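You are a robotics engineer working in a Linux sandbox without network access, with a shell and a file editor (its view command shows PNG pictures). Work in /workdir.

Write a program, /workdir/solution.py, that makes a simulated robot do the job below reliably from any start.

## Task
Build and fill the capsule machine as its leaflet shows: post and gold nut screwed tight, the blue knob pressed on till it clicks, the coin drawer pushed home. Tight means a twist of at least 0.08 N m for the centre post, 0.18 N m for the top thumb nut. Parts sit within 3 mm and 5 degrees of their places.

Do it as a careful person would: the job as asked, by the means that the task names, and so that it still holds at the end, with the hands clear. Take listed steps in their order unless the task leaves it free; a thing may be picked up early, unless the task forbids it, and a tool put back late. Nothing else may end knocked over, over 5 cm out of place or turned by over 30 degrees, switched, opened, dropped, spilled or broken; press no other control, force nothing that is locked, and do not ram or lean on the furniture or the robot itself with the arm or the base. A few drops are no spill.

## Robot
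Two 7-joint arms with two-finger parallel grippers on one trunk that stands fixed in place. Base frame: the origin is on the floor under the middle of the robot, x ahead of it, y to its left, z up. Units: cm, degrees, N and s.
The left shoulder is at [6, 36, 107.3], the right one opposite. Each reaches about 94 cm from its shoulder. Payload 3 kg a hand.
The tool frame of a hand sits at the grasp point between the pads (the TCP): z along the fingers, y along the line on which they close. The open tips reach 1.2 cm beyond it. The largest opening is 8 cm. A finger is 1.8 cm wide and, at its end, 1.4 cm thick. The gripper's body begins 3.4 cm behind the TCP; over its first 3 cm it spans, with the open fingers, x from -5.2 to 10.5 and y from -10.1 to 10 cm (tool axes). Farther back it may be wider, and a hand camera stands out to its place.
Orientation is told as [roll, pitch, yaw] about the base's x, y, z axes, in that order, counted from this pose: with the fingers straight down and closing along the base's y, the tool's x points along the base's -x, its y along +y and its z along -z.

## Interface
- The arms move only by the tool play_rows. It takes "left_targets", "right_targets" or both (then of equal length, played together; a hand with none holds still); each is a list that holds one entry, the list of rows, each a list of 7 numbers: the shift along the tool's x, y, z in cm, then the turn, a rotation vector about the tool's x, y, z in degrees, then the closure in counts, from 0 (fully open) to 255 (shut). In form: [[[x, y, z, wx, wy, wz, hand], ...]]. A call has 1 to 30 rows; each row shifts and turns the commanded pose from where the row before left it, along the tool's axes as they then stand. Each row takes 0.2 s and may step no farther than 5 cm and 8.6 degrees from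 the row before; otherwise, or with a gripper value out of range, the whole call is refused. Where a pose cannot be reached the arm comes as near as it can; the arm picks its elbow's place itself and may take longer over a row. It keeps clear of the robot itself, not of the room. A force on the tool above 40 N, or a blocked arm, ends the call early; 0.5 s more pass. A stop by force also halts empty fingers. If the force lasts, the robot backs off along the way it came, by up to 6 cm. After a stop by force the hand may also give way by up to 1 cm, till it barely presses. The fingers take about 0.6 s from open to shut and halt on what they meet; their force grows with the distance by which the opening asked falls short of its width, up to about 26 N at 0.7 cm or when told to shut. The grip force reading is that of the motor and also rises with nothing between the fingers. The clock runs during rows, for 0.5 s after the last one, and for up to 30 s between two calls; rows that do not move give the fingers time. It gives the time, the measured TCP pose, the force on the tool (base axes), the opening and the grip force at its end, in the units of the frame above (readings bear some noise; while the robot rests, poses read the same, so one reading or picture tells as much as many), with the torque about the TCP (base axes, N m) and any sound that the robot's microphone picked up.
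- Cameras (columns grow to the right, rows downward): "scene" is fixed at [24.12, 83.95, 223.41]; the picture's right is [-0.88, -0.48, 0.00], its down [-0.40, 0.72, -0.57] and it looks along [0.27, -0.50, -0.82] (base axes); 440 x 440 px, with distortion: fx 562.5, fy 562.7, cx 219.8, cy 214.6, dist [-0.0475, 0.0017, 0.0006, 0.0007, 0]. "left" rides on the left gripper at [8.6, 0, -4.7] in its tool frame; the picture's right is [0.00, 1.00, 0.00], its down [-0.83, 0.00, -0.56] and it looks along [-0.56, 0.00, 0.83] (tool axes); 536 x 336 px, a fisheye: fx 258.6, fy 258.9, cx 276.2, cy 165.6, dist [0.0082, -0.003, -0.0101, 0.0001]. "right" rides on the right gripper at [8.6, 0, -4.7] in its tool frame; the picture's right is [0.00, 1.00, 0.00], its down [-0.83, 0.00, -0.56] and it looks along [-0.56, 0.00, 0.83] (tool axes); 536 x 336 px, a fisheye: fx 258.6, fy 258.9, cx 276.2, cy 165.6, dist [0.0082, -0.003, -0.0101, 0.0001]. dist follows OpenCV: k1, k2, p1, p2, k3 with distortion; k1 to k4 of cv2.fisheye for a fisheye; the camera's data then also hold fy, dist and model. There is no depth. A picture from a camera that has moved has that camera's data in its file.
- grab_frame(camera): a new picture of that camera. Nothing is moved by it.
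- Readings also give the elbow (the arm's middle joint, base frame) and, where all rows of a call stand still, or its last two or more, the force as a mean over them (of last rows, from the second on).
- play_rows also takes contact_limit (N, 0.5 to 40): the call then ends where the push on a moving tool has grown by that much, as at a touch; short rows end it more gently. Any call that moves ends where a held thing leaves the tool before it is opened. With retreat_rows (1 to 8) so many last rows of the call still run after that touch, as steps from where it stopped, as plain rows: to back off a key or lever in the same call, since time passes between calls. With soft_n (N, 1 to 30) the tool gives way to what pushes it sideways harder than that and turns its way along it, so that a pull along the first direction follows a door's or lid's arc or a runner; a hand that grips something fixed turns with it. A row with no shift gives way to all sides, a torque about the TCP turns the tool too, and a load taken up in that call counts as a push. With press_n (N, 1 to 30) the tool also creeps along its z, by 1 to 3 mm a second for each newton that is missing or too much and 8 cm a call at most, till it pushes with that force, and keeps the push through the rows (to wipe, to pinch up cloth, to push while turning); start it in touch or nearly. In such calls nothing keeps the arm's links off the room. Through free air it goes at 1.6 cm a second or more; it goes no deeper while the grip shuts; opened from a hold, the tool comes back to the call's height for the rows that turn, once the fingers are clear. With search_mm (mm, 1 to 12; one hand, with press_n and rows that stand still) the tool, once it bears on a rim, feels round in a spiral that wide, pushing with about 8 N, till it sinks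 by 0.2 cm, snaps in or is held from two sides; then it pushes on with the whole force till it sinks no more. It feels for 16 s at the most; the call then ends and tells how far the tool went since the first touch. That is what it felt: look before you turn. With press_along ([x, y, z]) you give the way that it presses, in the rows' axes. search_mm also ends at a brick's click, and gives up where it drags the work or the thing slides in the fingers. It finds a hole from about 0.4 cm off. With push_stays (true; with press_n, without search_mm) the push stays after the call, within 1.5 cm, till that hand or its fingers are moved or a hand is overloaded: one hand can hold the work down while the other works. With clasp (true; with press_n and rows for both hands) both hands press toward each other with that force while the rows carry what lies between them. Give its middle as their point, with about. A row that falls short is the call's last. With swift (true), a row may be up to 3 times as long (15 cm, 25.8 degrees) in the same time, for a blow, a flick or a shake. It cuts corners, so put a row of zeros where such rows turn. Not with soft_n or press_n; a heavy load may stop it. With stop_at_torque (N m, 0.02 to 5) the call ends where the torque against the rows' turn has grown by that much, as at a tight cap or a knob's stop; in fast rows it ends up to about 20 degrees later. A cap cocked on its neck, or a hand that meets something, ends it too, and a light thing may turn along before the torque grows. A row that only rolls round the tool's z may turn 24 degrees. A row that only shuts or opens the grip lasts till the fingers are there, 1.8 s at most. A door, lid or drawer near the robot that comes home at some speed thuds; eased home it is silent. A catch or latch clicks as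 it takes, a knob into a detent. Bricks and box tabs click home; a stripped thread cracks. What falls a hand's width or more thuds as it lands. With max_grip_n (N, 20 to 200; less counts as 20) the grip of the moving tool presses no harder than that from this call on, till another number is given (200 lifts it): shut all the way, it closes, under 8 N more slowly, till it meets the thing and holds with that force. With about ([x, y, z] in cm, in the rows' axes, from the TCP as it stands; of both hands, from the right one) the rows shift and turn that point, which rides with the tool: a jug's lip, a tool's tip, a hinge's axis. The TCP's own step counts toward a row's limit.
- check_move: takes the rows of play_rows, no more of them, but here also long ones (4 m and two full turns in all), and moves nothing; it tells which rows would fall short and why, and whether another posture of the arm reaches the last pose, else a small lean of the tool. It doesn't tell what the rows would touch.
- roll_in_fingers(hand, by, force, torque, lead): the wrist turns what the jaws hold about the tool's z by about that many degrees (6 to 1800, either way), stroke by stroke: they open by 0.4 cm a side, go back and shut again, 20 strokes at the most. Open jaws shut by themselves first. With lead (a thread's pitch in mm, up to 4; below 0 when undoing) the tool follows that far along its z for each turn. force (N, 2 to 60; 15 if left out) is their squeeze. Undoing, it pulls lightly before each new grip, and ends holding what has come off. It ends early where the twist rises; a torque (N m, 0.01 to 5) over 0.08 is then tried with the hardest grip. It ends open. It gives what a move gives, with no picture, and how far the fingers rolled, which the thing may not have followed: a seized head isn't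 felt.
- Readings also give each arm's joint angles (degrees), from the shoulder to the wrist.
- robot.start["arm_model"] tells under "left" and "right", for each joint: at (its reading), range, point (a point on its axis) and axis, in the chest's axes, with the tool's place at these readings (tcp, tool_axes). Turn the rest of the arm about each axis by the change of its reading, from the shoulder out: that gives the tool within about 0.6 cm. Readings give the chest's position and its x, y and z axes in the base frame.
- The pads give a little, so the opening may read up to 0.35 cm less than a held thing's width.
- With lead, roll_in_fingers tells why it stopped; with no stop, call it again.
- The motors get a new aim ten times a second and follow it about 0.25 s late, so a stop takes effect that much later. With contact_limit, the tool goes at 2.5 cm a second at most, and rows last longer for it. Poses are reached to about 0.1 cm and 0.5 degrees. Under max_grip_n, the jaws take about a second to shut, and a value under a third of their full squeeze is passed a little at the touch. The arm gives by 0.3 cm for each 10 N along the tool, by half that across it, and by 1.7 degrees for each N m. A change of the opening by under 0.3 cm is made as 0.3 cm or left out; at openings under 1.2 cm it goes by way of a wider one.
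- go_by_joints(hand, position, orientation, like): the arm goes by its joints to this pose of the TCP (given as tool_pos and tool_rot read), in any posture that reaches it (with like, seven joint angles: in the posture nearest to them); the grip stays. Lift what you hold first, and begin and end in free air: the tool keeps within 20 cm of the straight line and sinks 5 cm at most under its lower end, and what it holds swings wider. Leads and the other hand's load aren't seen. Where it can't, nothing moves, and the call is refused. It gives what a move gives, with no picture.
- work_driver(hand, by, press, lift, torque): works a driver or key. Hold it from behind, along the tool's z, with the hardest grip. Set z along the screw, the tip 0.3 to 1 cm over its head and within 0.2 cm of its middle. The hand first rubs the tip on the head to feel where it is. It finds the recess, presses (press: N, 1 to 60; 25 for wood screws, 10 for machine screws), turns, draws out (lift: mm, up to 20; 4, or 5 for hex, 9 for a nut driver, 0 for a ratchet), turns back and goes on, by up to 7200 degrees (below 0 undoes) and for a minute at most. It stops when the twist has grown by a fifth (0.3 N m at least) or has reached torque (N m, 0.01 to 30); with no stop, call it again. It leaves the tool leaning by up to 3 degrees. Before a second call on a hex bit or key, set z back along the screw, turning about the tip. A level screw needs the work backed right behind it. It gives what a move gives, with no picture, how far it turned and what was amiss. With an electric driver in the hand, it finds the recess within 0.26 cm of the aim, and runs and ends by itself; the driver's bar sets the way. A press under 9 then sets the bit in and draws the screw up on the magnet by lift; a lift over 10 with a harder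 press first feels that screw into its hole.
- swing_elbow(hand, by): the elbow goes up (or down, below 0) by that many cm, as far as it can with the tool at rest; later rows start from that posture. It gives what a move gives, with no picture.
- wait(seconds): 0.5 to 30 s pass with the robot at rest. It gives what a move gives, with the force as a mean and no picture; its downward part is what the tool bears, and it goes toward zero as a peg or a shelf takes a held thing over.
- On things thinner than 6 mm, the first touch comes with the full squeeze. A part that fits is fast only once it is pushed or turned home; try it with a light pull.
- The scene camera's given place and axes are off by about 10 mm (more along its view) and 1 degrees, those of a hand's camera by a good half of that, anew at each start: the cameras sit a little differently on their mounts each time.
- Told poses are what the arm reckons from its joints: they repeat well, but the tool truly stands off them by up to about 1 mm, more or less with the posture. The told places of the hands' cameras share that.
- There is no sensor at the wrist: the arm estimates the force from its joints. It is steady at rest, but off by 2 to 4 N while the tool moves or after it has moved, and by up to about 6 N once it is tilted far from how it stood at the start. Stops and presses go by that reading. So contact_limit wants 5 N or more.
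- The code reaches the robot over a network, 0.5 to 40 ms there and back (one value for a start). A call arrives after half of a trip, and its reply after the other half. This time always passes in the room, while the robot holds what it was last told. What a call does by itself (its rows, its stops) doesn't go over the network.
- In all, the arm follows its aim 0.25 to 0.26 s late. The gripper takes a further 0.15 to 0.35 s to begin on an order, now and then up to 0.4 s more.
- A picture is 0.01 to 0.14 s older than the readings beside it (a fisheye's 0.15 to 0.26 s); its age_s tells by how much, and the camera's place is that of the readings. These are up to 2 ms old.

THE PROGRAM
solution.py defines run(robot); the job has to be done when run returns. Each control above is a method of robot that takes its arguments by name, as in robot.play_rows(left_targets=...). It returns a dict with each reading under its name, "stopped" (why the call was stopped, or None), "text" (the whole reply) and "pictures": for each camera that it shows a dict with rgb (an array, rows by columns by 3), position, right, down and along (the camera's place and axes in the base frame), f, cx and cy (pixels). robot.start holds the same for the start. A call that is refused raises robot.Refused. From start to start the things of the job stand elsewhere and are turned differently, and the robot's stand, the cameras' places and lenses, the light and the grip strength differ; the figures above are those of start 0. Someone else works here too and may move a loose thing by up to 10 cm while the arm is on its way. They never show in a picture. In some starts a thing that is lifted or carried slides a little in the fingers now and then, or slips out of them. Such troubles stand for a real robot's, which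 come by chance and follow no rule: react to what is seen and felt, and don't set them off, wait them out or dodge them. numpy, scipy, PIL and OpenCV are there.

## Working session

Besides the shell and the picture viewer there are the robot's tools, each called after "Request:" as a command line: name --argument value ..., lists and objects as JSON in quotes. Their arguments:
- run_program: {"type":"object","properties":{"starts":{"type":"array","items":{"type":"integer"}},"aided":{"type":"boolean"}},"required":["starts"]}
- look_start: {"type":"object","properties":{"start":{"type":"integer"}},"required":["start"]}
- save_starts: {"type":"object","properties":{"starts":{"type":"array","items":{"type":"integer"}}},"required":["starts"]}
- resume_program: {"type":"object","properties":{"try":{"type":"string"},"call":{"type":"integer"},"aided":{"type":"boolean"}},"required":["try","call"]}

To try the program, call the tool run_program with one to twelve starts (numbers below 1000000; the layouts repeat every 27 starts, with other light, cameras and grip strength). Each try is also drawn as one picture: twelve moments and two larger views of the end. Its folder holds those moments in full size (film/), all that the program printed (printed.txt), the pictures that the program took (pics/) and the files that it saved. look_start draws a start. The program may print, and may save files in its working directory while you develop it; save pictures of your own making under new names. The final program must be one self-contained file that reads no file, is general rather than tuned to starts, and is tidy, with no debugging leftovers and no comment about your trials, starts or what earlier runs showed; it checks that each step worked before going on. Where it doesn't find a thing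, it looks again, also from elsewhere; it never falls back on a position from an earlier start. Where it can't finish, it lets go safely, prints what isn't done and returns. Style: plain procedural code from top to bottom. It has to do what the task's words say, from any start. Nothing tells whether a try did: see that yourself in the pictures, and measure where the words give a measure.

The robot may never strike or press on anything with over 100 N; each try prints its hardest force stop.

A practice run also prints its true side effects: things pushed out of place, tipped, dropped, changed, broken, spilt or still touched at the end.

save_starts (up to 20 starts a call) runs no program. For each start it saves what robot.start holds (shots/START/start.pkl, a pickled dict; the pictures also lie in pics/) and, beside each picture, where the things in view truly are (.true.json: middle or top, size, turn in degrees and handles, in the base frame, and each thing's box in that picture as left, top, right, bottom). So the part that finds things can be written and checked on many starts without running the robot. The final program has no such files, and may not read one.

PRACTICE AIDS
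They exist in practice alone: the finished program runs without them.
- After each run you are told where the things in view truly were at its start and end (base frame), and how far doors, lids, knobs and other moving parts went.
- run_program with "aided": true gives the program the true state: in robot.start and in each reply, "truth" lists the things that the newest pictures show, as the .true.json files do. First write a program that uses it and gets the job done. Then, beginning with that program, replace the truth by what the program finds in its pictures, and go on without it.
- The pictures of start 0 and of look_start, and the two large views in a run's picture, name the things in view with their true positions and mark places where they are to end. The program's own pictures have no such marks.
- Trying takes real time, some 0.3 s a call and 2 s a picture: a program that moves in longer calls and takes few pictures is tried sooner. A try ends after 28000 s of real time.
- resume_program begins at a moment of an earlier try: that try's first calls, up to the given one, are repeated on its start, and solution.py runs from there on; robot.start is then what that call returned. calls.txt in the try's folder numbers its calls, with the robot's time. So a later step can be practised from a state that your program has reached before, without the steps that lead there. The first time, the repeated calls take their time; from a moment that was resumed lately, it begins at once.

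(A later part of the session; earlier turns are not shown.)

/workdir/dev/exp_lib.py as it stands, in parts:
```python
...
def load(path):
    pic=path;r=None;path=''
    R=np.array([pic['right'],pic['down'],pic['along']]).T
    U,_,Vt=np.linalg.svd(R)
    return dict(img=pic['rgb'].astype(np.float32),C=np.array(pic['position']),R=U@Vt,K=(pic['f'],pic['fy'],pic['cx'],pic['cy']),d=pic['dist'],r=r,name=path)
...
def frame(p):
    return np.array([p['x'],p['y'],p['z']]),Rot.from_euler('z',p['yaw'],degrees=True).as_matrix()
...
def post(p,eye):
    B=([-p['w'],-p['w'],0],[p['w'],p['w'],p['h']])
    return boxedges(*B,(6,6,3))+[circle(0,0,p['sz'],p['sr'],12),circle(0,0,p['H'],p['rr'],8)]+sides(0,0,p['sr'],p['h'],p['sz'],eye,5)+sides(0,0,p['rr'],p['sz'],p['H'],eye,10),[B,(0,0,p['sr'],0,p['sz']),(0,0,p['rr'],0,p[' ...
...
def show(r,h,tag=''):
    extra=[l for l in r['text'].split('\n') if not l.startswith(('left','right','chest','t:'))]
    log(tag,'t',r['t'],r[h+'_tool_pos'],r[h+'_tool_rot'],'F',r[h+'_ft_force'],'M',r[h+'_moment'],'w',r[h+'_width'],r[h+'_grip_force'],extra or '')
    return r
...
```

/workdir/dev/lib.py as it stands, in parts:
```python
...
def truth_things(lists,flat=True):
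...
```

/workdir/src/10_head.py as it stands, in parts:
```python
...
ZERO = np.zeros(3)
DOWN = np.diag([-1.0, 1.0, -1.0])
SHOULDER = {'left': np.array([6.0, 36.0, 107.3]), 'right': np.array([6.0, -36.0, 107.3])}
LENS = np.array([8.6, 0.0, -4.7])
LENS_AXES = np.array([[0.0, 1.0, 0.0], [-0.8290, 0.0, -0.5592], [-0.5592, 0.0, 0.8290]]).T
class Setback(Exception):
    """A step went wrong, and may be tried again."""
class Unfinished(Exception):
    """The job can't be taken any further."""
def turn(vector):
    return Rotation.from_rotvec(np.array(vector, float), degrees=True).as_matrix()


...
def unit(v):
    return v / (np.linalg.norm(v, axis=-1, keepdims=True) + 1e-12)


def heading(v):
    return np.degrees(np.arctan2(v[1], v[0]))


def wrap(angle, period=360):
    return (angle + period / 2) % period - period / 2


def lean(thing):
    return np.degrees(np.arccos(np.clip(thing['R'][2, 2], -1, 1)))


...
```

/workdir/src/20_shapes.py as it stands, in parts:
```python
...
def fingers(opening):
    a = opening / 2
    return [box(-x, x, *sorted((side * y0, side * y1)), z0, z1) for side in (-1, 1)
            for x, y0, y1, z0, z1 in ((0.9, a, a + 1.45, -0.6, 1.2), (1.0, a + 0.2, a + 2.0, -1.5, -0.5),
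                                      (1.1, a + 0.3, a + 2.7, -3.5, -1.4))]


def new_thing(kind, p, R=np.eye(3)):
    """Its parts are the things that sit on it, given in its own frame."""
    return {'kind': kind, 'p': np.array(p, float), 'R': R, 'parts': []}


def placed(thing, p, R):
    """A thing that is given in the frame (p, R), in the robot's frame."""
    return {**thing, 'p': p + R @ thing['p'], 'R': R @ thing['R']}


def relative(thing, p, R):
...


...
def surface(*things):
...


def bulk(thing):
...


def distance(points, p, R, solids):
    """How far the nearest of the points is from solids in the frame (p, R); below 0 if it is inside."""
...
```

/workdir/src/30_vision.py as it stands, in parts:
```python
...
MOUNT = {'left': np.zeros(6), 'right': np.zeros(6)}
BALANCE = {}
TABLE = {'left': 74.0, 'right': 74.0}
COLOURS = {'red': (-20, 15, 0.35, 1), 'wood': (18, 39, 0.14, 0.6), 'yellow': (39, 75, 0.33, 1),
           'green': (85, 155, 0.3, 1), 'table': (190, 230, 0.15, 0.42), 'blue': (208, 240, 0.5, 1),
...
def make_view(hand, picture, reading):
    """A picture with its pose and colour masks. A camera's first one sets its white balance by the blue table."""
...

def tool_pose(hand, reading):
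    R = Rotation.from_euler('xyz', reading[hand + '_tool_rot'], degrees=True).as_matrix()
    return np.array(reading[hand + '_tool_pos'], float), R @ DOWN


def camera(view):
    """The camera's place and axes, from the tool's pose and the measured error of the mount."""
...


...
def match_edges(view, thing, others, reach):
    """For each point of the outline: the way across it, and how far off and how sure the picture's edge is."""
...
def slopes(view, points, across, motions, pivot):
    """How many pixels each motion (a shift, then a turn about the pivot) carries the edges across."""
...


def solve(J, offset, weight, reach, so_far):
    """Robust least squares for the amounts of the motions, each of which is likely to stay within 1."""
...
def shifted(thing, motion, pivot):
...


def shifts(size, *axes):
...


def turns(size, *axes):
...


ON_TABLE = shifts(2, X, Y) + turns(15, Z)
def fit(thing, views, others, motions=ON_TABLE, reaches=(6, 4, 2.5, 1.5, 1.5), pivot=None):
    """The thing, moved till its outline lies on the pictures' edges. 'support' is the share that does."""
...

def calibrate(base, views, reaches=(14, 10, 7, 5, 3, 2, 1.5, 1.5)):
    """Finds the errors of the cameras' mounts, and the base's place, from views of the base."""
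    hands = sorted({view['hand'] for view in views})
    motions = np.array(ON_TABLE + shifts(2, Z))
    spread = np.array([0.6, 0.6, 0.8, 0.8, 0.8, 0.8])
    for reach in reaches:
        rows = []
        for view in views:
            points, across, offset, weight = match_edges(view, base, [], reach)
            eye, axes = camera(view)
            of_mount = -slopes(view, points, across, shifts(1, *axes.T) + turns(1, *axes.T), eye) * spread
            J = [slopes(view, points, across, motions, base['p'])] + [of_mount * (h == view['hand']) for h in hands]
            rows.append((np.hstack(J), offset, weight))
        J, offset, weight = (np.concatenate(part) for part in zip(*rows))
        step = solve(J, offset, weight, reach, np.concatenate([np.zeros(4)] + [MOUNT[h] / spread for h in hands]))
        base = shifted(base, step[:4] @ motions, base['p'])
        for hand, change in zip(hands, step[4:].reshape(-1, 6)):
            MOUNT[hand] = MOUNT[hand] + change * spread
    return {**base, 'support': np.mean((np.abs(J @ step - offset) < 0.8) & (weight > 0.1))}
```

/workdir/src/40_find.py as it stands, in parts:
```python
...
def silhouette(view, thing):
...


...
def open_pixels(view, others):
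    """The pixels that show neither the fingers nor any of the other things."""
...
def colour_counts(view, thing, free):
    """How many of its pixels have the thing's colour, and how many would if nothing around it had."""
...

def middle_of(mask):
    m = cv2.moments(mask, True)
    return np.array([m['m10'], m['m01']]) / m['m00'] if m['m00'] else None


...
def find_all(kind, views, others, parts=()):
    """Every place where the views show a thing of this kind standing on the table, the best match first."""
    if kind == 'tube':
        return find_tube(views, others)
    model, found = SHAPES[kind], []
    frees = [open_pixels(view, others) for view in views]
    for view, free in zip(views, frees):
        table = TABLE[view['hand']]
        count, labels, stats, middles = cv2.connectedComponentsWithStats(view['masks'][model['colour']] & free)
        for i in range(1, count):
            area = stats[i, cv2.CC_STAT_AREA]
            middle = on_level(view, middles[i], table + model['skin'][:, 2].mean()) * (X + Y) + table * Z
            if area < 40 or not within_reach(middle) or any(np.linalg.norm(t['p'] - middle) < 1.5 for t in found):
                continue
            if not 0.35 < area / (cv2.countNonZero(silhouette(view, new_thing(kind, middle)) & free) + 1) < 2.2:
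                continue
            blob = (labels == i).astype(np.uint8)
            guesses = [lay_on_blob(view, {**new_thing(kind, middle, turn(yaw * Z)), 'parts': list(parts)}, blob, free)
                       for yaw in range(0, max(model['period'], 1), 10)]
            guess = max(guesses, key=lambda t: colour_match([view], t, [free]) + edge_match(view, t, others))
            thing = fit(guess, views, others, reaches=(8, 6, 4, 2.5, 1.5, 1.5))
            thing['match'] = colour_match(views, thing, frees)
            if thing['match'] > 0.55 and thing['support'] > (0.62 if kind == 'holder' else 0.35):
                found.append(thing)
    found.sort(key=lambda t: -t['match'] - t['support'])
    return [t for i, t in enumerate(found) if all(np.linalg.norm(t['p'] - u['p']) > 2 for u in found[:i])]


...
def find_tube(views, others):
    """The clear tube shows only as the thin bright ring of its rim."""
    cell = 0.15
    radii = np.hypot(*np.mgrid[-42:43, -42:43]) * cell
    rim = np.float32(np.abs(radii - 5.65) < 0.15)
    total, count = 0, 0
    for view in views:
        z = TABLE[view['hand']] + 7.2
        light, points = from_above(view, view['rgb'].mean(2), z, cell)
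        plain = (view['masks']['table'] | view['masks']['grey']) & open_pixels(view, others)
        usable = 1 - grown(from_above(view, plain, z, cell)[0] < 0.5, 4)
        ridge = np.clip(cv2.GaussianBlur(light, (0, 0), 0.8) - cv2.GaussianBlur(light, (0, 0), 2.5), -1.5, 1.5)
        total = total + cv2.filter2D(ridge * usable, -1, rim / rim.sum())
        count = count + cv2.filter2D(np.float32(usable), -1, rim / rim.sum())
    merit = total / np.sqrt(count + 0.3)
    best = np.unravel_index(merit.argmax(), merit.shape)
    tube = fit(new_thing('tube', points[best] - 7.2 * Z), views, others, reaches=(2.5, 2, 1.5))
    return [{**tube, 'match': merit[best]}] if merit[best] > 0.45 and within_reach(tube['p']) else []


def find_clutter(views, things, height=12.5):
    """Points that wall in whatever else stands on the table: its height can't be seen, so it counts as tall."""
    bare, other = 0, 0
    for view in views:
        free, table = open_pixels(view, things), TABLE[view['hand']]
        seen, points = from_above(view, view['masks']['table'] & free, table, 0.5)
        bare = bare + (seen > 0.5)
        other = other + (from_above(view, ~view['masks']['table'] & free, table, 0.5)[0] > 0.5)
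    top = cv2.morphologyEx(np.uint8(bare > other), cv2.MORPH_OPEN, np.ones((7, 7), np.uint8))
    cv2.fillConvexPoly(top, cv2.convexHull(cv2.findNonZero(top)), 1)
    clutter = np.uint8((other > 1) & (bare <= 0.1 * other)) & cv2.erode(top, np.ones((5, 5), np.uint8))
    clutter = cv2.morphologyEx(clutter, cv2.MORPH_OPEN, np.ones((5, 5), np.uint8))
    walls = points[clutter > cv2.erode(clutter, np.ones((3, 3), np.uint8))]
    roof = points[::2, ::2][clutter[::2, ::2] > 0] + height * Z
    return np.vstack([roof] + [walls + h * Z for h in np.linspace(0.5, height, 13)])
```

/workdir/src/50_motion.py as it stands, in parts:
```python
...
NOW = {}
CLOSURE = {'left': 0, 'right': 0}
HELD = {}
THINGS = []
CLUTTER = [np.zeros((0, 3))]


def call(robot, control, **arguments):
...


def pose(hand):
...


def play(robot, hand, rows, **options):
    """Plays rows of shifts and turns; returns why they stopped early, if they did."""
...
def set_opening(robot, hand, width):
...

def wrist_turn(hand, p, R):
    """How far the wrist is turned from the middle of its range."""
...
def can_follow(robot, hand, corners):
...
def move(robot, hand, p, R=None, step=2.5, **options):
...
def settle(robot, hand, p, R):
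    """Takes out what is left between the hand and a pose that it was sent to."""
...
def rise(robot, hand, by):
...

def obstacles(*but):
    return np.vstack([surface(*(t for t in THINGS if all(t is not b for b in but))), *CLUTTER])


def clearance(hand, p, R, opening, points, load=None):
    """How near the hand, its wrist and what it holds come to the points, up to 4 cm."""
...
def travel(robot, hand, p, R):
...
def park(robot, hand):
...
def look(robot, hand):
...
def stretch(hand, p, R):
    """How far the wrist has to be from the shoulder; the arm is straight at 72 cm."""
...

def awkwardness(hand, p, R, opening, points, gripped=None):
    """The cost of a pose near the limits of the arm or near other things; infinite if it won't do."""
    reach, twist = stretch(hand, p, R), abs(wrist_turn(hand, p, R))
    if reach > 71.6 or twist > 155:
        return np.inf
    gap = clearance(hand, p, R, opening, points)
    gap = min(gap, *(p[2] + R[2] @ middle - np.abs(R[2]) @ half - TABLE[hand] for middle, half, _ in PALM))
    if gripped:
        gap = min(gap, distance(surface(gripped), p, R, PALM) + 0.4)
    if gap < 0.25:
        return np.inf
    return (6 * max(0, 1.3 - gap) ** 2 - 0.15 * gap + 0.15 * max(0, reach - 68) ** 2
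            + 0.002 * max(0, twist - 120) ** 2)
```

```bash
cd /workdir && python3 - <<'E'
import re
def sub(f,a,b,n=1):
    s=open(f).read(); assert a in s,(f,a); open(f,'w').write(s.replace(a,b) if n==0 else s.replace(a,b,n))
sub('src/30_vision.py',"BALANCE = {}\nTABLE = {'left': 74.0, 'right': 74.0}\n","LEVEL = {'left': 0.0, 'right': 0.0}\nBALANCE = {}\n")
sub('src/10_head.py',"SHOULDER = ","TABLE = 74.0\nSHOULDER = ")
sub('src/30_vision.py',"""def tool_pose(hand, reading):
""",'''def tool_pose(hand, reading):
    """The hand's place and axes, with heights levelled so that the table's top is at TABLE."""
''')
sub('src/30_vision.py',"return np.array(reading[hand + '_tool_pos'], float), R @ DOWN","return reading[hand + '_tool_pos'] + LEVEL[hand] * Z, R @ DOWN")
sub('src/40_find.py',"        table = TABLE[view['hand']]\n        count","        count")
sub('src/40_find.py',"table + model['skin'][:, 2].mean()) * (X + Y) + table * Z","TABLE + model['skin'][:, 2].mean()) * (X + Y) + TABLE * Z")
sub('src/40_find.py',"        z = TABLE[view['hand']] + 7.2\n","")
sub('src/40_find.py',"    cell = 0.15\n","    cell, z = 0.15, TABLE + 7.2\n")
sub('src/40_find.py',"free, table = open_pixels(view, things), TABLE[view['hand']]","free = open_pixels(view, things)")
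sub('src/40_find.py',"& free, table, 0.5)","& free, TABLE, 0.5)",0)
sub('src/50_motion.py',"TABLE[hand]","TABLE")
s=open('src/30_vision.py').read()
i=s.index('def calibrate')
s=s[:i]+'''def calibrate(base, views, reaches=(14, 10, 7, 5, 3, 2, 1.5, 1.5)):
    """Finds the error of a camera's mount, and the base's place, from that camera's views of the base."""
    hand = views[0]['hand']
    motions = np.array(ON_TABLE + shifts(2, Z))
    spread = np.array([0.6, 0.6, 0.8, 0.8, 0.8, 0.8])
    for reach in reaches:
        rows = []
        for view in views:
            points, across, offset, weight = match_edges(view, base, [], reach)
            eye, axes = camera(view)
            of_mount = -slopes(view, points, across, shifts(1, *axes.T) + turns(1, *axes.T), eye) * spread
            rows.append((np.c_[slopes(view, points, across, motions, base['p']), of_mount], offset, weight))
        J, offset, weight = (np.concatenate(part) for part in zip(*rows))
        step = solve(J, offset, weight, reach, np.r_[np.zeros(4), MOUNT[hand] / spread])
        base = shifted(base, step[:4] @ motions, base['p'])
        MOUNT[hand] = MOUNT[hand] + step[4:] * spread
    return {**base, 'support': np.mean((np.abs(J @ step - offset) < 0.8) & (weight > 0.1))}


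'''
open('src/30_vision.py','w').write(s)
sub('src/40_find.py',"""    if kind == 'tube':
        return find_tube(views, others)
""","""    if kind == 'tube':
        return find_tube(views, others)
    if kind == 'post':
        posts = [fit(new_thing(kind, t['p'] + 0.5 * Z), views, others) for t in others if t['kind'] == 'holder']
        return [post for post in posts if post['support'] > 0.35]
""")
sub('src/40_find.py',"def middle_of(mask):",'''def colour_strength(views, thing, others):
    return np.median(np.concatenate([view['strength'][silhouette(view, thing) & open_pixels(view, others) > 0] for view in views]))


def middle_of(mask):''')
sub('src/50_motion.py','''def obstacles(*but):
    return np.vstack([surface(*(t for t in THINGS if all(t is not b for b in but))), *CLUTTER])
''','''def without(things, thing):
    return [t for t in things if t is not thing]


def obstacles(but=None):
    return np.vstack([surface(*without(THINGS, but)), *CLUTTER])
''')
sub('src/50_motion.py',"THINGS = []\n","THINGS = []\nLOST = []\n")
s=open('src/50_motion.py').read()
i=s.index('def awkwardness')
s=s[:i]+'''def tip_drop(R):
    """How far the fingertips reach below the TCP."""
    return 1.2 * abs(R[2, 2]) + 0.9 * abs(R[2, 0])


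def awkwardness(hand, p, R, opening, points, gripped):
    """The cost of gripping a thing near the limits of the arm or near other things; infinite if it won't do."""
    reach, twist = stretch(hand, p, R), abs(wrist_turn(hand, p, R))
    across = -p[1] * np.sign(SHOULDER[hand][1])
    gap = min(p[2] + R[2] @ middle - np.abs(R[2]) @ half - TABLE for middle, half, _ in PALM)
    if reach > 71.6 or twist > 155 or across > 20 or gap < 0.25:
        return np.inf
    under_tips = (points[:, 2] < p[2] - tip_drop(R) - 0.05) & (np.abs(points - p) < 4.5).all(1)
    gap = min(gap, clearance(hand, p, R, opening, points[~under_tips]), distance(surface(gripped), p, R, PALM) + 0.4)
    if gap < 0.25:
        return np.inf
    return (6 * max(0, 1.3 - gap) ** 2 - 0.15 * gap + 0.15 * max(0, reach - 68) ** 2
            + 0.002 * max(0, twist - 120) ** 2 + 0.02 * across + 0.6 * abs(R[2, 0]))


'''
open('src/50_motion.py','w').write(s)
E
cat > src/60_table.py <<'E'
# ---------------------------------------------------------------- keeping track of the table

LOOKOUTS = [{'right': [(80, -20), (64, -20)], 'left': [(80, 14), (78, 30), (64, 22)]},
            {'right': [(72, -6), (74, -32), (58, -12)], 'left': [(60, 8), (73, 20), (84, 25), (70, 38)]}]


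def first(kind):
    return next(t for t in THINGS if t['kind'] == kind)


def all_but(thing=None):
    """Everything else that may show in a picture."""
    return without(THINGS, thing) + [placed(t, *pose(hand)) for hand, t in HELD.items() if t is not thing]


def view_from(robot, hand, p, R):
    make_room(robot, hand)
    travel(robot, hand, p, R)
    return look(robot, hand)


def views_from_above(robot, hand, spots):
    places = [np.array([x, y, TABLE + 22]) for x, y in spots]
    return [view_from(robot, hand, p, hand_axes(heading(p - SHOULDER[hand]) + 180, -35)) for p in places]


def take_stock(views):
    """Finds lost things in the views. The nut looks like a capsule's cup, but for its stronger colour."""
    for kinds in ['base'], ['lid'], ['wheel'], ['drawer'], ['knob'], ['holder'], ['post'], ['capsule', 'nut'], ['tube']:
        wanted = [t for kind in kinds for t in LOST if t['kind'] == kind]
        others = all_but()
        found = find_all(wanted[0]['kind'], views, others, wanted[0]['parts'])[:len(wanted)] if wanted else []
        if len(found) == len(wanted):
            if len(found) > 1:
                found.sort(key=lambda t: colour_strength(views, t, others))
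            for thing, seen in zip(wanted, found):
                thing.update(p=seen['p'], R=seen['R'])
                LOST[:] = without(LOST, thing)
                THINGS.append(thing)


def look_around(robot):
    """Looks the table over from more and more places, till nothing is lost."""
    for spots in LOOKOUTS[::-1] * 2:
        if LOST:
            take_stock([view for hand in spots if hand not in HELD for view in views_from_above(robot, hand, spots[hand])])
    if LOST:
        raise Unfinished("can't find the " + ', '.join(t['kind'] for t in LOST))


def spot_base(views):
    """Roughly where the base is, as the best of single views shows it."""
    found = [t for view in views for t in find_all('base', [view], [])]
    return max(found, key=lambda t: t['match'] + t['support'], default=None)


def views_of_base(robot, hand, base):
    views, shoulder = [], SHOULDER[hand]
    middle = base['p'] + base['R'] @ [-2, 0, 4]
    for yaw, tilt, away in (0, 20, 28), (75, 0, 24), (0, 0, 23), (-75, 0, 24), (-150, -35, 24):
        R = hand_axes(heading(middle - shoulder) + np.sign(shoulder[1]) * yaw, tilt)
        p = middle - R @ (LENS + away * LENS_AXES[:, 2])
        out = (p - shoulder) * (X + Y)
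        p += max(0, TABLE + 18 - p[2]) * Z - max(0, np.linalg.norm(out) - 76) * unit(out)
        views.append(view_from(robot, hand, p, R))
    return views


def calibrate_hand(robot, hand, base):
    """Measures a hand's camera against the base; returns the base and that camera's views of the table."""
    for spots in LOOKOUTS * 2:
        base = base or spot_base(views_from_above(robot, hand, spots[hand]))
        if not base:
            continue
        MOUNT[hand] = np.zeros(6)
        views = views_of_base(robot, hand, base)
        front, back = spot_base(views[2:3]), spot_base(views[4:])
        base = back and {**back, 'p': (back['p'] + (front or back)['p']) / 2}
        if base and (fitted := calibrate(base, views))['support'] > 0.6:
            views += views_from_above(robot, hand, LOOKOUTS[0][hand])
            base = calibrate(fitted, views, (5, 3, 2, 1.5, 1.5, 1.5))
            LEVEL[hand] = TABLE - base['p'][2]
            for item in [base, *views]:
                item['p'] = item['p'] + LEVEL[hand] * Z
            return base, views
    raise Unfinished("can't find the base")


def survey(robot):
    base = spot_base([make_view(hand, robot.start['pictures'][hand], robot.start) for hand in SHOULDER])
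    base, right = calibrate_hand(robot, 'right', base)
    base, left = calibrate_hand(robot, 'left', base)
    THINGS.append(base)
    LOST.extend(new_thing(kind, ZERO) for kind in [*SHAPES, 'capsule', 'capsule', 'capsule'] if kind != 'base')
    take_stock(right[4:] + left[4:])
    look_around(robot)
    CLUTTER.append(find_clutter(right + left, THINGS))


def refit(view, thing):
    """A thing as the view shows it near its known place, with the share of it that has its colour."""
    others = all_but(thing)
    fitted = fit(thing, [view], others, reaches=(8, 6, 4, 2.5, 1.5, 1.5))
    fitted['match'] = 1
    if thing['kind'] not in ('tube', 'post'):
        counts = colour_counts(view, fitted, open_pixels(view, others)) + 30
        fitted['match'] = counts[0] / counts[1]
    return fitted


def locate(robot, view, target):
    """Corrects the target's place by a view, and seeks whatever has left its place near it.

    Returns False if anything has been moved, so that the plan no longer holds."""
    before = target['p']
    for thing in [t for t in THINGS if np.linalg.norm(t['p'] - before) < 20]:
        fitted = refit(view, thing)
        if thing is target:
            gone = fitted['match'] < 0.5 or fitted['support'] < 0.3
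        else:
            gone = fitted['match'] < 0.3 or thing['kind'] == 'tube' and fitted['seen'] > 60 and fitted['support'] < 0.2
        if gone:
            THINGS[:] = without(THINGS, thing)
            LOST.append(thing)
        elif thing is target:
            thing.update(p=fitted['p'], R=fitted['R'])
    if not LOST:
        return np.linalg.norm(target['p'] - before) < 0.8
    take_stock([view])
    if LOST:
        rise(robot, view['hand'], max(0, TABLE + 25 - view['p'][2]))
        take_stock([look(robot, view['hand'])])
        look_around(robot)
    return False


E
cat > src/70_handling.py <<'E'
# ---------------------------------------------------------------- taking parts and seating them

# The width that the jaws read on a part, the TCP's height on it, and the least height of the fingertips.
GRIPS = {'base': (1.19, 7.75, 0), 'wheel': (2.35, 0, 1.35), 'capsule': (2.64, 2.45, 1.0), 'post': (0.55, 8.1, 0),
         'tube': (0.32, 6.6, 0), 'lid': (2.49, 3.55, 2.1), 'nut': (2.9, 0, 0.12), 'knob': (3.1, 0, 0.12),
         'drawer': (1.13, 0, 0.15)}
# A part's places on the machine, and the heights over them at which it is looked at on its way down.
SEATS = {'wheel': ([(0, 0, 6.0)], [5.0]), 'capsule': ([(x, y, 6.4) for x, y in POCKETS], [3.8]),
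         'post': ([(0, 0, 8.85)], [2.0]), 'tube': ([(0, 0, 6.0)], [13.0, 2.2]), 'lid': ([(0, 0, 12.45)], [6.5]),
         'nut': ([(0, 0, 17.0)], [1.8]), 'knob': ([(-9.36, -3.3, 4.05)], [3.5]),
         'drawer': ([(-16.0, -3.29, 0.42)], [7.0, 0])}
TILTS = (0, 10, -10, 20, -20, -30, -40, -45)


def holds(kind):
    """Every way to hold a part, each as the part in the tool's frame."""
    width, height, floor = GRIPS[kind]
    for yaw in (0, 180) if kind == 'drawer' else range(0, max(SHAPES[kind]['period'], 1), 15):
        for R in (hand_axes(yaw, tilt) for tilt in TILTS):
            for off in {'tube': [5.65 * R[:, 1], -5.65 * R[:, 1]], 'drawer': [-3 * X]}.get(kind, [ZERO]):
                p = off + max(height, floor + tip_drop(R)) * Z
                yield {**relative(new_thing(kind, ZERO), p, R), 'width': width}


def holding(hold, thing, above=0):
    """The hand's pose that holds a thing in this way, so high above its place."""
    R = thing['R'] @ hold['R'].T
    return thing['p'] - R @ hold['p'] + above * Z, R


def alike(thing):
    """The thing in every turn about its own axis that makes no difference."""
    return [{**thing, 'R': thing['R'] @ turn(yaw * Z)} for yaw in range(0, 360, SHAPES[thing['kind']]['period'] or 15)]


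def ranked(hand, hold, places, room, points):
    """The places at which a hand can have a thing so held, with that much room between it and the open jaws."""
    costs = [awkwardness(hand, *holding(hold, t), hold['width'] + room, points, t) for t in places]
    return [(costs[i], places[i]) for i in np.argsort(costs) if costs[i] < np.inf]


def on_machine(seat):
    base = first('base')
    return placed(seat, base['p'], base['R'])


def free_seats(kind):
    taken = [part['p'] for part in first('base')['parts'] if part['kind'] == kind]
    return [new_thing(kind, p) for p in SEATS[kind][0] if all(np.linalg.norm(q - p) > 1 for q in taken)]


def way_to(hand, start, goal, above):
    """A rough path by which to ask whether the arm can get from one pose down to another."""
    z = max(start[0][2], goal[0][2] + above)
    return [(np.r_[start[0][:2], z], start[1]), (np.r_[goal[0][:2], z], goal[1]), goal]


def plan_grip(robot, thing, goals):
    """The hand, the hold and the room for the jaws that serve best to take a thing and to put it at one of the goals."""
    points, options = obstacles(thing), []
    for room in 2.0, 1.0:
        for hand in SHOULDER:
            for hold in holds(thing['kind']):
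                picks = ranked(hand, hold, alike(thing), room, points)[:4]
                ends = ranked(hand, hold, goals, 0.8, points)[:2] if picks else []
                options += [(a + b - 0.3 * room, hand, hold, room, pick, end) for a, pick in picks for b, end in ends]
        if options and min(option[0] for option in options) < 1:
            break
    for _, hand, hold, room, pick, end in sorted(options, key=lambda option: option[0])[:60]:
        make_room(robot, hand)
        start, goal = holding(hold, pick), holding(hold, end)
        if can_follow(robot, hand, way_to(hand, pose(hand), start, 7) + way_to(hand, start, goal, 7)):
            thing['R'] = pick['R']
            return hand, hold, room
    return None


def take(robot, thing, hand, hold, room):
    """Grips a thing where it stands. Returns False if things have been moved, so that a new plan is needed."""
    set_opening(robot, hand, hold['width'] + room)
    if not locate(robot, view_from(robot, hand, *holding(hold, thing, 7)), thing):
        return False
    settle(robot, hand, *holding(hold, thing, 3.5))
    if move(robot, hand, *holding(hold, thing), step=0.5, contact_limit=8):
        raise Setback('the open fingers met something')
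    if not locate(robot, look(robot, hand), thing):
        return False
    settle(robot, hand, *holding(hold, thing))
    set_opening(robot, hand, 0)
    view = look(robot, hand)
    if abs(NOW[hand + '_width'] - hold['width']) > 0.25:
        set_opening(robot, hand, hold['width'] + room)
        raise Setback('the fingers did not close on it as they should')
    held = relative(refit(view, thing), *pose(hand))
    held['p'][1] = hold['p'][1]
    HELD[hand] = {**held, 'width': NOW[hand + '_width']}
    THINGS[:] = without(THINGS, thing)
    return True


def let_go(robot, hand, above=5):
    """Opens the jaws just enough and lifts them away; returns the thing as it was left."""
    held = HELD.pop(hand)
    thing = placed(held, *pose(hand))
    set_opening(robot, hand, held['width'] + 0.8)
    rise(robot, hand, above)
    return thing


def set_down(robot, hand, goal):
    """Stands what the hand holds on the table."""
    move(robot, hand, *holding(HELD[hand], goal, -0.1), step=0.4, contact_limit=6)
    thing = let_go(robot, hand)
    THINGS.append({**thing, 'p': np.r_[thing['p'][:2], TABLE], 'R': turn(heading(thing['R'][:, 0]) * Z)})


def free_spots(thing):
    """The thing at a few clear places where both its hand and the cameras work well."""
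    points = obstacles(thing)
    points = points[points[:, 2] < TABLE + 3, :2]
    spots = [np.array([x, y, TABLE]) for x in range(62, 76, 2) for y in range(-26, 28, 2)]
    spots.sort(key=lambda p: -min(np.linalg.norm(points - p[:2], axis=1).min(), 13) + 0.02 * np.linalg.norm(p - thing['p']))
    return [{**thing, 'p': p, 'R': np.eye(3)} for p in spots[:4]]


def fetch(robot, kind):
    """Takes a part so that it can be seated; one that can't be taken so where it stands is first stood elsewhere."""
    for _ in range(6):
        seats = [t for seat in free_seats(kind) for t in alike(on_machine(seat))]
        things = sorted((t for t in THINGS if t['kind'] == kind), key=lambda t: t['p'][0])
        thing, plan = next(((t, plan) for t in things if (plan := plan_grip(robot, t, seats))), (things[0], None))
        if plan:
            if take(robot, thing, *plan):
                return plan[0]
            continue
        spots = [t for spot in free_spots(thing) for t in alike(spot)]
        plan = plan_grip(robot, thing, spots)
        if not plan:
            raise Unfinished(f"can't get at the {kind}")
        if take(robot, thing, *plan):
            hand = plan[0]
            spot = ranked(hand, plan[1], spots, 0.8, obstacles())[0][1]
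            travel(robot, hand, *holding(HELD[hand], spot, 3))
            check_hold(look(robot, hand))
            set_down(robot, hand, spot)
    raise Setback('it was never where it had been seen')


def check_hold(view):
    """Corrects the hold by a view, if the part has slid or turned between the fingers."""
    hand = view['hand']
    p, R = pose(hand)
    thing, others = placed(HELD[hand], p, R), all_but(HELD[hand])
    motions = shifts(0.5, R[:, 0], R[:, 2]) + turns(8, R[:, 1])
    known = fit(thing, [view], others, np.array(motions) * 0.1, (3, 2, 1.5), p)
    slid = max((fit(shifted(thing, way * motion, p), [view], others, motions, (10, 7, 4, 2.5, 1.5, 1.5), p)
                for motion in motions for way in (-1, 0, 1)), key=lambda t: t['support'])
    if slid['support'] > known['support'] + 0.15:
        HELD[hand] = relative(slid, p, R)
        return False
    return True


def bring_over_seat(robot, hand):
    """Carries the part to just over its seat, by what the camera shows of both; returns that seat."""
    kind = HELD[hand]['kind']
    for _ in range(5):
        places = [t for seat in free_seats(kind) for t in alike(on_machine(seat))]
        options = ranked(hand, HELD[hand], places, 0.8, obstacles())
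        options.sort(key=lambda o: o[0] + 0.002 * abs(wrist_turn(hand, *holding(HELD[hand], o[1])) - wrist_turn(hand, *pose(hand))))
        for _, place in options[:20]:
            if can_follow(robot, hand, way_to(hand, pose(hand), holding(HELD[hand], place), SEATS[kind][1][0])):
                break
        else:
            raise Setback("the hand can't take it to its seat")
        base = first('base')
        seat = relative(place, base['p'], base['R'])
        for i, above in enumerate(SEATS[kind][1]):
            (settle if i else travel)(robot, hand, *holding(HELD[hand], on_machine(seat), above))
            view = look(robot, hand)
            if not (check_hold(view) & locate(robot, view, base)):
                break
            settle(robot, hand, *holding(HELD[hand], on_machine(seat), above))
        else:
            return seat
    raise Setback('it would not stay over its seat')


def press(robot, hand, force, way=-Z, **options):
    return play(robot, hand, [np.zeros(6)] * 5, press_n=force, press_along=(way @ pose(hand)[1]).tolist(), **options)


def short_of(hand, seat):
    """From the held part to its seat."""
    return on_machine(seat)['p'] - placed(HELD[hand], *pose(hand))['p']


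def lower(robot, hand, seat, slack=0.25):
    """Lowers the held part on to its seat, and feels for the way in where it meets a rim."""
    for _ in range(4):
        move(robot, hand, pose(hand)[0] + (short_of(hand, seat)[2] - 0.15) * Z, step=0.4, contact_limit=6)
        if short_of(hand, seat)[2] > -slack:
            return
        press(robot, hand, 6, search_mm=3)
        if short_of(hand, seat)[2] > -slack:
            return
    raise Setback('it would not go down on to its seat')


def leave_seated(robot, hand, seat):
    let_go(robot, hand)
    base = first('base')
    base['parts'] = base['parts'] + [seat]
    look(robot, hand)


def seat_part(robot, kind):
    hand = fetch(robot, kind)
    seat = bring_over_seat(robot, hand)
    lower(robot, hand, seat)
    leave_seated(robot, hand, seat)


E
cat > src/80_steps.py <<'E'
# ---------------------------------------------------------------- the steps

def draw_base_near(robot):
    """Moves the base by a few cm if its axle is at the edge of what the arms reach."""
    for _ in range(4):
        base = first('base')
        points = obstacles(base)
        points = points[np.linalg.norm(points - base['p'], axis=1) < 22]

        def cost(shift):
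            right, left = (np.linalg.norm((base['p'] + shift - SHOULDER[hand])[:2]) for hand in ('right', 'left'))
            gap = distance(points, base['p'] + shift, base['R'], bulk(base))
            return 2 * max(0, right - 77) + max(0, left - 81.5) + 0.3 * np.linalg.norm(shift) + 10 * max(0, 1.5 - gap)

        shift = min((r * turn(a * Z) @ X for r in range(5) for a in range(120, 241, 15)), key=cost)
        goal = {**base, 'p': base['p'] + shift}
        plan = plan_grip(robot, base, [goal]) if cost(shift) < cost(ZERO) - 1 else None
        if not plan:
            return
        if take(robot, base, *plan):
            hand = plan[0]
            rise(robot, hand, 0.3)
            move(robot, hand, pose(hand)[0] + shift, step=0.5)
            set_down(robot, hand, placed(HELD[hand], pose(hand)[0] - 0.3 * Z, pose(hand)[1]))
            return


def seated(kind):
    return next(part for part in first('base')['parts'] if part['kind'] == kind)


def grip_on_axle(robot, kind, width, height, tilts, sweep):
    """Brings open jaws round the post or the nut, with room to turn them clockwise by sweep. Returns the hand."""
    for _ in range(5):
        base, part, options = first('base'), seated(kind), []
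        rest = {**base, 'parts': [t for t in base['parts'] if t['kind'] not in (kind, 'post')]}
        points = np.vstack([obstacles(base), surface(rest)])
        for hand in SHOULDER:
            for tilt in tilts:
                hold = relative(new_thing(kind, ZERO), height * Z, hand_axes(0, tilt))
                for place in alike(on_machine(part)):
                    start = holding(hold, place)
                    poses = [start, (start[0], turn(-sweep * Z) @ start[1])]
                    cost = sum(awkwardness(hand, p, R, width + 1.5, points, place) for p, R in poses)
                    options.append((cost + 0.002 * abs(wrist_turn(hand, *start) - wrist_turn(hand, *pose(hand))), hand, poses))
        for cost, hand, poses in sorted(options, key=lambda option: option[0])[:30]:
            make_room(robot, hand)
            if cost < np.inf and can_follow(robot, hand, way_to(hand, pose(hand), poses[0], 7) + poses[1:]):
                break
        else:
            raise Setback("no hand can get at it")
        p, R = poses[0]
        set_opening(robot, hand, width + 1.5)
        if locate(robot, view_from(robot, hand, p + 4 * Z, R), base):
            p = np.r_[base['p'][:2], p[2]]
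            settle(robot, hand, p + 3.5 * Z, R)
            if move(robot, hand, p, R, step=0.5, contact_limit=8):
                raise Setback('the open fingers met something')
            settle(robot, hand, p, R)
            return hand
    raise Setback('the machine would not stay in its place')


def spin_down(robot, hand, most, force, torque):
    """Screws what is between the jaws down till it bears."""
    rolled = 0
    for _ in range(8):
        stopped = call(robot, 'roll_in_fingers', hand=hand, by=min(most - rolled, 1800), force=force, torque=torque, lead=1)
        CLOSURE[hand] = int(255 * (1 - NOW[hand + '_width'] / 8))
        rolled += NOW['fingers rolled']
        if stopped and 'hold nothing' in stopped:
            raise Setback('it is not on its thread')
        if stopped and rolled > 0.6 * most or rolled > most - 10:
            return


def twist_on_hand(robot, hand):
    readings = []
    for _ in range(3):
        call(robot, 'wait', seconds=0.5)
        readings.append(NOW[hand + '_moment'][2])
    return np.mean(readings)


def tighten(robot, hand, width, torque, sweep):
    """Turns on by strokes till the hand, as it lets go, is relieved of that twist."""
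    p, R = pose(hand)
    for _ in range(16):
        set_opening(robot, hand, 0)
        if abs(NOW[hand + '_width'] - width) > 0.3:
            raise Setback('it is not on its thread')
        idle = twist_on_hand(robot, hand)
        for _ in range(sweep // 3):
            play(robot, hand, [np.r_[ZERO, -3 * pose(hand)[1][2]]])
            if NOW[hand + '_moment'][2] - idle > torque + 0.03:
                break
        loaded = twist_on_hand(robot, hand)
        set_opening(robot, hand, width + 1.0)
        if loaded - twist_on_hand(robot, hand) > torque:
            return
        move(robot, hand, p, turn(3 * Z) @ R)
        move(robot, hand, p, R)
    raise Setback('it does not get tight')


def screw_post(robot):
    spin_down(robot, grip_on_axle(robot, 'post', 0.55, 7.15, [0], 0), 1300, 15, 0.05)
    seated('post')['p'][2] = 8.55
    hand = grip_on_axle(robot, 'post', 1.55, 3.25, [-40, -45], 30)
    tighten(robot, hand, 1.55, 0.14, 30)
    rise(robot, hand, 8)


def screw_nut(robot):
    spin_down(robot, grip_on_axle(robot, 'nut', 2.9, 1.2, [0], 0), 2600, 60, 0.15)
    seated('nut')['p'][2] = 16.4
    hand = grip_on_axle(robot, 'nut', 2.9, 1.35, [0], 45)
    tighten(robot, hand, 2.9, 0.23, 45)
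    rise(robot, hand, 5)


def press_knob(robot):
    hand = fetch(robot, 'knob')
    seat = bring_over_seat(robot, hand)
    lower(robot, hand, seat, 0.6)
    for force in 10, 15, 20, 25, 30:
        press(robot, hand, force)
        if 'click' in NOW['text']:
            break
    leave_seated(robot, hand, seat)


def push_drawer(robot):
    hand = fetch(robot, 'drawer')
    seat = bring_over_seat(robot, hand)
    way = first('base')['R'][:, 0]
    seat['p'] = np.array([-10.34, -3.29, 0.25])
    for limit in 6, 8:
        move(robot, hand, pose(hand)[0] + (short_of(hand, seat) @ way + 0.3) * way, step=0.3, contact_limit=limit)
        look(robot, hand)
    leave_seated(robot, hand, seat)


def run(robot):
    NOW.update(robot.start)
    survey(robot)
    draw_base_near(robot)
    for kind in ['wheel'] + 4 * ['capsule'] + ['post']:
        seat_part(robot, kind)
    screw_post(robot)
    for kind in 'tube', 'lid', 'nut':
        seat_part(robot, kind)
    screw_nut(robot)
    press_knob(robot)
    push_drawer(robot)
    for hand in SHOULDER:
        park(robot, hand)
E
cat > dev/hooks.py <<'E'


# ================================================================ DEV HOOKS
import pickle, copy, time, traceback
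np.set_printoptions(precision=2, suppress=True, linewidth=200)
_LOG = open('log.txt', 'w'); _N = [0]; _CALLS = [0]; _TRUTH = {}; _DEPTH = [0]
_KIND = {'capsule machine base': 'base', 'capsule wheel': 'wheel', 'ring capsule': 'capsule', 'hopper tube': 'tube', 'hopper lid': 'lid', 'coin drawer': 'drawer', 'centre post': 'post', 'top thumb nut': 'nut', 'turn knob': 'knob', 'post holder': 'holder'}
_MID = {'base': (-3.15, 0, 4.78), 'wheel': (0, 0, 1.25), 'capsule': (0, 0, 1.73), 'tube': (0, 0, 3.6), 'lid': (0, 0, 1.95), 'drawer': (0, 0, 0.92), 'post': (0, 0, 4.45), 'nut': (0, 0, 0.9), 'knob': (0, 0, 0.9), 'holder': (0, 0, 1)}
def _log(*a):
    print('%6.1f #%d' % (NOW.get('t', 0), _CALLS[0]), *a, file=_LOG, flush=True)
def _err(t):
    c = [u for u in _TRUTH.get('l') or [] if _KIND.get(u['name']) == t['kind']]
    if not c: return ''
    mid = t['p'] + t['R'] @ _MID[t['kind']]
    u = min(c, key=lambda u: np.linalg.norm(mid - u['centre'])); per = SHAPES[t['kind']]['period']
    return 'err %s%s%s' % (mid - u['centre'], ' dyaw %.0f' % wrap(heading(t['R'][:, 0]) - u['yaw'] - 90, per) if per else '', ' tilt %.0f/%s' % (lean(t), u['tilt']) if u['tilt'] or lean(t) > 0.7 else '')
def _state():
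    return copy.deepcopy(dict(MOUNT=MOUNT, LEVEL=LEVEL, BALANCE=BALANCE, CLOSURE=CLOSURE, HELD=HELD, THINGS=THINGS, LOST=LOST))
class _Robot:
    def __init__(s, r): s.r = r; s.start = r.start
    def __getattr__(s, name):
        def f(**k):
            _CALLS[0] += 1
            r = getattr(s.r, name)(**k)
            if name == 'grab_frame':
                _TRUTH['l'] = r.get('truth'); h = k['camera']; pic = dict(r['pictures'][h]); _N[0] += 1
                pic['rgb'] = cv2.imencode('.png', pic['rgb'])[1]
                pickle.dump((h, pic, {a: b for a, b in NOW.items() if a != 'pictures'}, r.get('truth'), _state()), open('v%03d.pkl' % _N[0], 'wb'))
                _log('   look', _N[0], h, pose(h)[0], *(['held', _err(placed(HELD[h], *pose(h)))] if h in HELD else []))
            elif name == 'check_move':
                if 'every row is in reach' not in r['text']: _log('   check', r['text'][:200].replace('\n', ' | '))
            elif name != 'wait':
                h = k.get('hand') or ('left' if 'left_targets' in k else 'right')
                extra = [l[:110] for l in r['text'].split('\n') if not l.startswith(('t:', 'left_', 'right_', 'chest', 'stops so'))]
                opts = {a: b for a, b in k.items() if 'targets' not in a and a not in ('hand', 'press_along')}
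                if extra or opts or _TRUTH.get('verbose'): _log('   ', name[:4], h, opts, r[h + '_tool_pos'], 'F', r[h + '_ft_force'], 'M', r[h + '_moment'], 'w', r[h + '_width'], *extra)
            return r
        return f
def _wrap(name, show=None, before=None):
    g = globals().get(name)
    if not g: return
    def f(*a, **k):
        if before: before(*a, **k)
        t0 = time.process_time()
        try:
            r = g(*a, **k)
        except (Setback, Unfinished) as e:
            if not getattr(e, 'told', 0): _log('!!', type(e).__name__, 'in', name, e); e.told = 1
            raise
        if show: show(r, *a, cpu=time.process_time() - t0)
        return r
    globals()[name] = f
def _step(name):
    def b(*a, **k):
        _log('==', name, *[x for x in a[1:] if isinstance(x, (str, int, float))])
        pickle.dump({**_state(), 'CLUTTER': CLUTTER}, open('state%d.pkl' % _CALLS[0], 'wb'))
    _wrap(name, before=b)
for _n in 'survey draw_base_near seat_part screw_post screw_nut press_knob push_drawer look_around recover final_check'.split(): _step(_n)
_wrap('calibrate', lambda r, b, v, *a, cpu: _log('  calib', v[0]['hand'], '%.2f' % r['support'], _err(r), MOUNT[v[0]['hand']]))
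_wrap('take_stock', lambda r, v, cpu: _log('  stock cpu %.1f' % cpu, 'LOST', [t['kind'] for t in LOST], [(t['kind'], t['p'][:2].round(1).tolist()) for t in THINGS]))
_wrap('refit', lambda r, v, t, cpu: _log('     refit', t['kind'], 'sup %.2f seen %d match %.2f' % (r['support'], r['seen'], r['match']), 'moved', r['p'] - t['p'], _err(r)) if t is _TRUTH.get('target') or r['match'] < 0.5 or t['kind'] == 'tube' else 0)
_wrap('locate', lambda r, *a, cpu: r or _log('  !locate False'), lambda robot, v, t: _TRUTH.update(target=t))
def _plan(r, robot, t, g, cpu):
    if not r: return _log('  !plan none', t['kind'], t['p'])
    p, R = holding(r[1], t)
    _log('  plan', t['kind'], t['p'], r[0], 'yaw %.0f tilt %.0f room %.1f cpu %.1f' % (wrap(heading(R[:, 1]) - 90), np.degrees(np.arcsin(-R[2, 0])), r[2], cpu))
_wrap('plan_grip', _plan)
_wrap('take', lambda r, robot, t, h, *a, cpu: r and _log('  held w %.2f' % NOW[h + '_width'], 'off', HELD[h]['p'] - a[0]['p'], _err(placed(HELD[h], *pose(h)))))
_wrap('check_hold', lambda r, v, cpu: r or _log('  !slid', _err(placed(HELD[v['hand']], *pose(v['hand'])))))
_wrap('bring_over_seat', lambda r, robot, h, cpu: _log('  over seat', r['p'], 'yaw %.0f' % wrap(heading(pose(h)[1][:, 1]) - 90)))
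_wrap('lower', lambda r, robot, h, s, *a, cpu: _log('  lowered; short', short_of(h, s)))
def _left(r, robot, h, seat, cpu):
    b = [u for u in _TRUTH.get('l') or [] if 'base' in u['name']]
    _log('  seated', seat['kind'], _err(on_machine(seat)), '| base', _err(first('base')))
_wrap('leave_seated', _left)
_wrap('twist_on_hand', lambda r, robot, h, cpu: _log('    twist %.3f' % r, 'yaw %.1f' % wrap(heading(pose(h)[1][:, 1]) - 90), 'w', NOW[h + '_width'], 'F', NOW[h + '_ft_force']))
_wrap('tighten', lambda r, robot, h, *a, cpu: (look(robot, h), _log('  tight; base', _err(first('base')))))
for _n in 'travel settle play grip_on_axle spin_down fetch'.split(): _wrap(_n)
_run = run
def run(robot):
    try:
        if 'RESUME' in globals():
            NOW.update(robot.start); st = pickle.load(open(RESUME, 'rb'))
            for k, v in st.items():
                if isinstance(v, dict): globals()[k].update(v)
                else: globals()[k][:] = v
            resumed(_Robot(robot))
        else:
            _run(_Robot(robot))
        _log('END')
    except Exception:
        _log('CRASH', traceback.format_exc()[-900:])
E
cat > dev/mk.sh <<'E'
#!/bin/sh
cd /workdir; cat src/[0-9]*.py > solution.py
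[ "$1" = final ] || cat dev/hooks.py $1 >> solution.py
python3 -c "import ast;ast.parse(open('/workdir/solution.py').read())" && wc -l solution.py
E
chmod +x dev/mk.sh; dev/mk.sh; python3 -m pyflakes solution.py 2>&1 | head; python3 --version
cat > /tmp/a.py <<'E'
exec(open('/workdir/dev/lib.py').read())
class Rb:
    def check_move(s,**k): return {'text':'every row is in reach'}
def make_room(*a): pass
for s in (1,10,12,7):
    V=views(s);T=truth_things([v['truth'] for v in V]);NOW.update(pickle.load(open(f'/workdir/runs/015_start{s}/start.pkl','rb')))
    THINGS[:]=[]
    for t in T:
        if all(np.linalg.norm(t['p']-u['p'])>1 or t['kind']!=u['kind'] for u in THINGS): THINGS.append(t)
    CLUTTER[:]=[find_clutter(V,THINGS)]
    b=first('base');b['p']=b['p']-[max(0,min(4,b['p'][0]-76)),0,0];print(s,b['p'])
    for kind in ['wheel']+4*['capsule']+['post','tube','lid','nut','knob','drawer']:
        t=first(kind);t0=time.time();seats=[u for seat in free_seats(kind) for u in alike(on_machine(seat))]
        r=plan_grip(Rb(),t,seats)
        THINGS[:]=without(THINGS,t)
        if r:
            p,R=holding(r[1],t);c,e=ranked(r[0],r[1],seats,0.8,obstacles())[0];q,Q=holding(r[1],e)
            print('  ',kind,t['p'][:2],r[0],'yaw %.0f tilt %.0f room %.1f pick %.2f | yaw %.0f place %.2f cpu %.1f'%(wrap(heading(R[:,1])-90),np.degrees(np.arcsin(-R[2,0])),r[2],awkwardness(r[0],p,R,r[1]['width']+r[2],obstacles(),t),wrap(heading(Q[:,1])-90),c,time.time()-t0))
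        else: print('  ',kind,t['p'],'NONE');e=seats[0]
        b['parts']=b['parts']+[relative(e,b['p'],b['R'])]
E
python3 /tmp/a.py
```

```text
1327 solution.py
python3.13: No module named pyflakes
Python 3.13.15
1 [76.05 -5.46 74.  ]
   wheel [66.3 12.9] left yaw -98 tilt -20 room 2.0 pick -0.60 | yaw 162 place 0.76 cpu 3.7
   capsule [ 59.2 -11.2] right yaw -10 tilt -0 room 2.0 pick -0.59 | yaw 42 place -0.40 cpu 10.1
   capsule [ 72.7 -18.4] right yaw 53 tilt 10 room 2.0 pick -0.47 | yaw -33 place -0.26 cpu 5.4
   capsule [ 72.9 -26.2] right yaw 35 tilt -0 room 2.0 pick -0.94 | yaw 117 place -0.26 cpu 4.0
   capsule [ 63.  -21.8] right yaw 77 tilt 10 room 2.0 pick -0.72 | yaw 42 place 0.54 cpu 2.4
   post [77.5 34.2] left yaw 57 tilt 20 room 2.0 pick -0.92 | yaw -3 place -0.13 cpu 1.5
   tube [83.7 20.9] left yaw -171 tilt -45 room 2.0 pick 1.81 | yaw 177 place 2.90 cpu 5.3
   lid [ 83.3 -22.1] right yaw 62 tilt 10 room 2.0 pick -0.80 | yaw -3 place -0.21 cpu 3.1
   nut [81.5  9. ] left yaw -74 tilt 10 room 2.0 pick 0.40 | yaw -33 place 0.22 cpu 1.3
   knob [60.9 34.9] left yaw -111 tilt 20 room 2.0 pick 0.08 | yaw 12 place 3.30 cpu 5.5
   drawer [67.1 27.3] left yaw 4 tilt -0 room 2.0 pick -1.04 | yaw -3 place -0.26 cpu 0.2
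10 [76.72 -5.86 74.  ]
   wheel [68.   9.3] right yaw -45 tilt -0 room 2.0 pick -0.13 | yaw 143 place 0.38 cpu 3.5
   capsule [63.2 -8.3] right yaw 11 tilt 10 room 2.0 pick 0.76 | yaw -37 place -0.31 cpu 9.1
   capsule [ 70.3 -18.8] right yaw 83 tilt 10 room 2.0 pick -0.50 | yaw -37 place -0.20 cpu 6.3
   capsule [ 60.4 -13.7] right yaw 53 tilt -0 room 2.0 pick -0.62 | yaw 53 place -0.03 cpu 6.2
   capsule [ 60.7 -20.6] right yaw 42 tilt 10 room 2.0 pick -0.70 | yaw 53 place 0.55 cpu 2.3
   post [83.6 34.1] left yaw -121 tilt -40 room 2.0 pick -0.51 | yaw -157 place 0.05 cpu 1.3
   tube [80.5 23.9] left yaw -165 tilt -45 room 2.0 pick 1.75 | yaw -157 place 2.92 cpu 5.6
   lid [ 81.3 -24. ] right yaw 102 tilt -0 room 2.0 pick -1.00 | yaw 23 place -0.32 cpu 3.2
   nut [84.  11.7] left yaw -149 tilt -20 room 2.0 pick 0.34 | yaw 173 place 0.09 cpu 1.3
   knob [70.4 26.7] left yaw -135 tilt 20 room 2.0 pick 0.25 | yaw 23 place 3.34 cpu 5.3
   drawer [60.8 21.1] left yaw -3 tilt -0 room 2.0 pick -0.92 | yaw 8 place -0.18 cpu 0.2
12 [76.82 -5.16 74.  ]
   wheel [68.5 13. ] left yaw -108 tilt -20 room 2.0 pick -0.60 | yaw 173 place 0.75 cpu 3.4
   capsule [ 69.5 -17.5] right yaw 78 tilt 10 room 2.0 pick -0.42 | yaw 53 place -0.28 cpu 6.3
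   capsule [ 70.  -23.4] right yaw 43 tilt -0 room 2.0 pick -0.68 | yaw 128 place -0.26 cpu 5.2
   capsule [ 63.1 -19.7] right yaw 88 tilt -10 room 2.0 pick -0.66 | yaw 158 place -0.24 cpu 5.1
   capsule [ 62.4 -14. ] right yaw 34 tilt 10 room 2.0 pick -0.56 | yaw 53 place 0.60 cpu 4.3
   post [81.5 32.3] left yaw -103 tilt -20 room 2.0 pick -0.88 | yaw -172 place -0.13 cpu 1.3
   tube [84.3 19.1] left yaw -163 tilt -45 room 2.0 pick 1.85 | yaw -172 place 2.90 cpu 5.4
   lid [ 79.8 -22.8] right yaw 94 tilt -0 room 2.0 pick -0.97 | yaw 8 place -0.27 cpu 3.2
   nut [88.9  6.9 74. ] NONE
   knob [68.8 35. ] left yaw 12 tilt 20 room 2.0 pick 0.08 | yaw 23 place 3.33 cpu 4.9
   drawer [66.8 25.6] left yaw -9 tilt -0 room 2.0 pick -1.02 | yaw 8 place -0.20 cpu 0.2
7 [76.   -6.04 74.  ]
   wheel [66.2 12. ] right yaw 53 tilt -0 room 2.0 pick -0.10 | yaw 18 place 0.32 cpu 3.7
   capsule [ 69.2 -16.9] right yaw 62 tilt 20 room 2.0 pick -0.32 | yaw 48 place -0.20 cpu 6.1
   capsule [ 70.  -26.7] right yaw 40 tilt -0 room 2.0 pick -0.95 | yaw 123 place -0.27 cpu 5.3
   capsule [59.4 -7.2] right yaw 9 tilt -0 room 2.0 pick -0.56 | yaw -27 place -0.23 cpu 6.0
   capsule [ 59.6 -27.5] right yaw -50 tilt 10 room 2.0 pick -0.83 | yaw 48 place 0.53 cpu 1.9
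   post [90.2 29.7] left yaw -165 tilt -30 room 2.0 pick -0.69 | yaw -177 place -0.02 cpu 0.6
   tube [80.  22.5] left yaw -165 tilt -45 room 2.0 pick 1.78 | yaw -177 place 2.92 cpu 5.8
   lid [ 80.  -23.6] right yaw 111 tilt -0 room 2.0 pick -0.99 | yaw 3 place -0.32 cpu 3.3
   nut [84.5  6.5 74. ] NONE
   knob [69.7 37.4] left yaw -6 tilt 20 room 2.0 pick 0.03 | yaw 18 place 3.33 cpu 5.1
   drawer [66.5 25.2] left yaw -23 tilt -0 room 2.0 pick -1.02 | yaw 3 place -0.21 cpu 0.2
```

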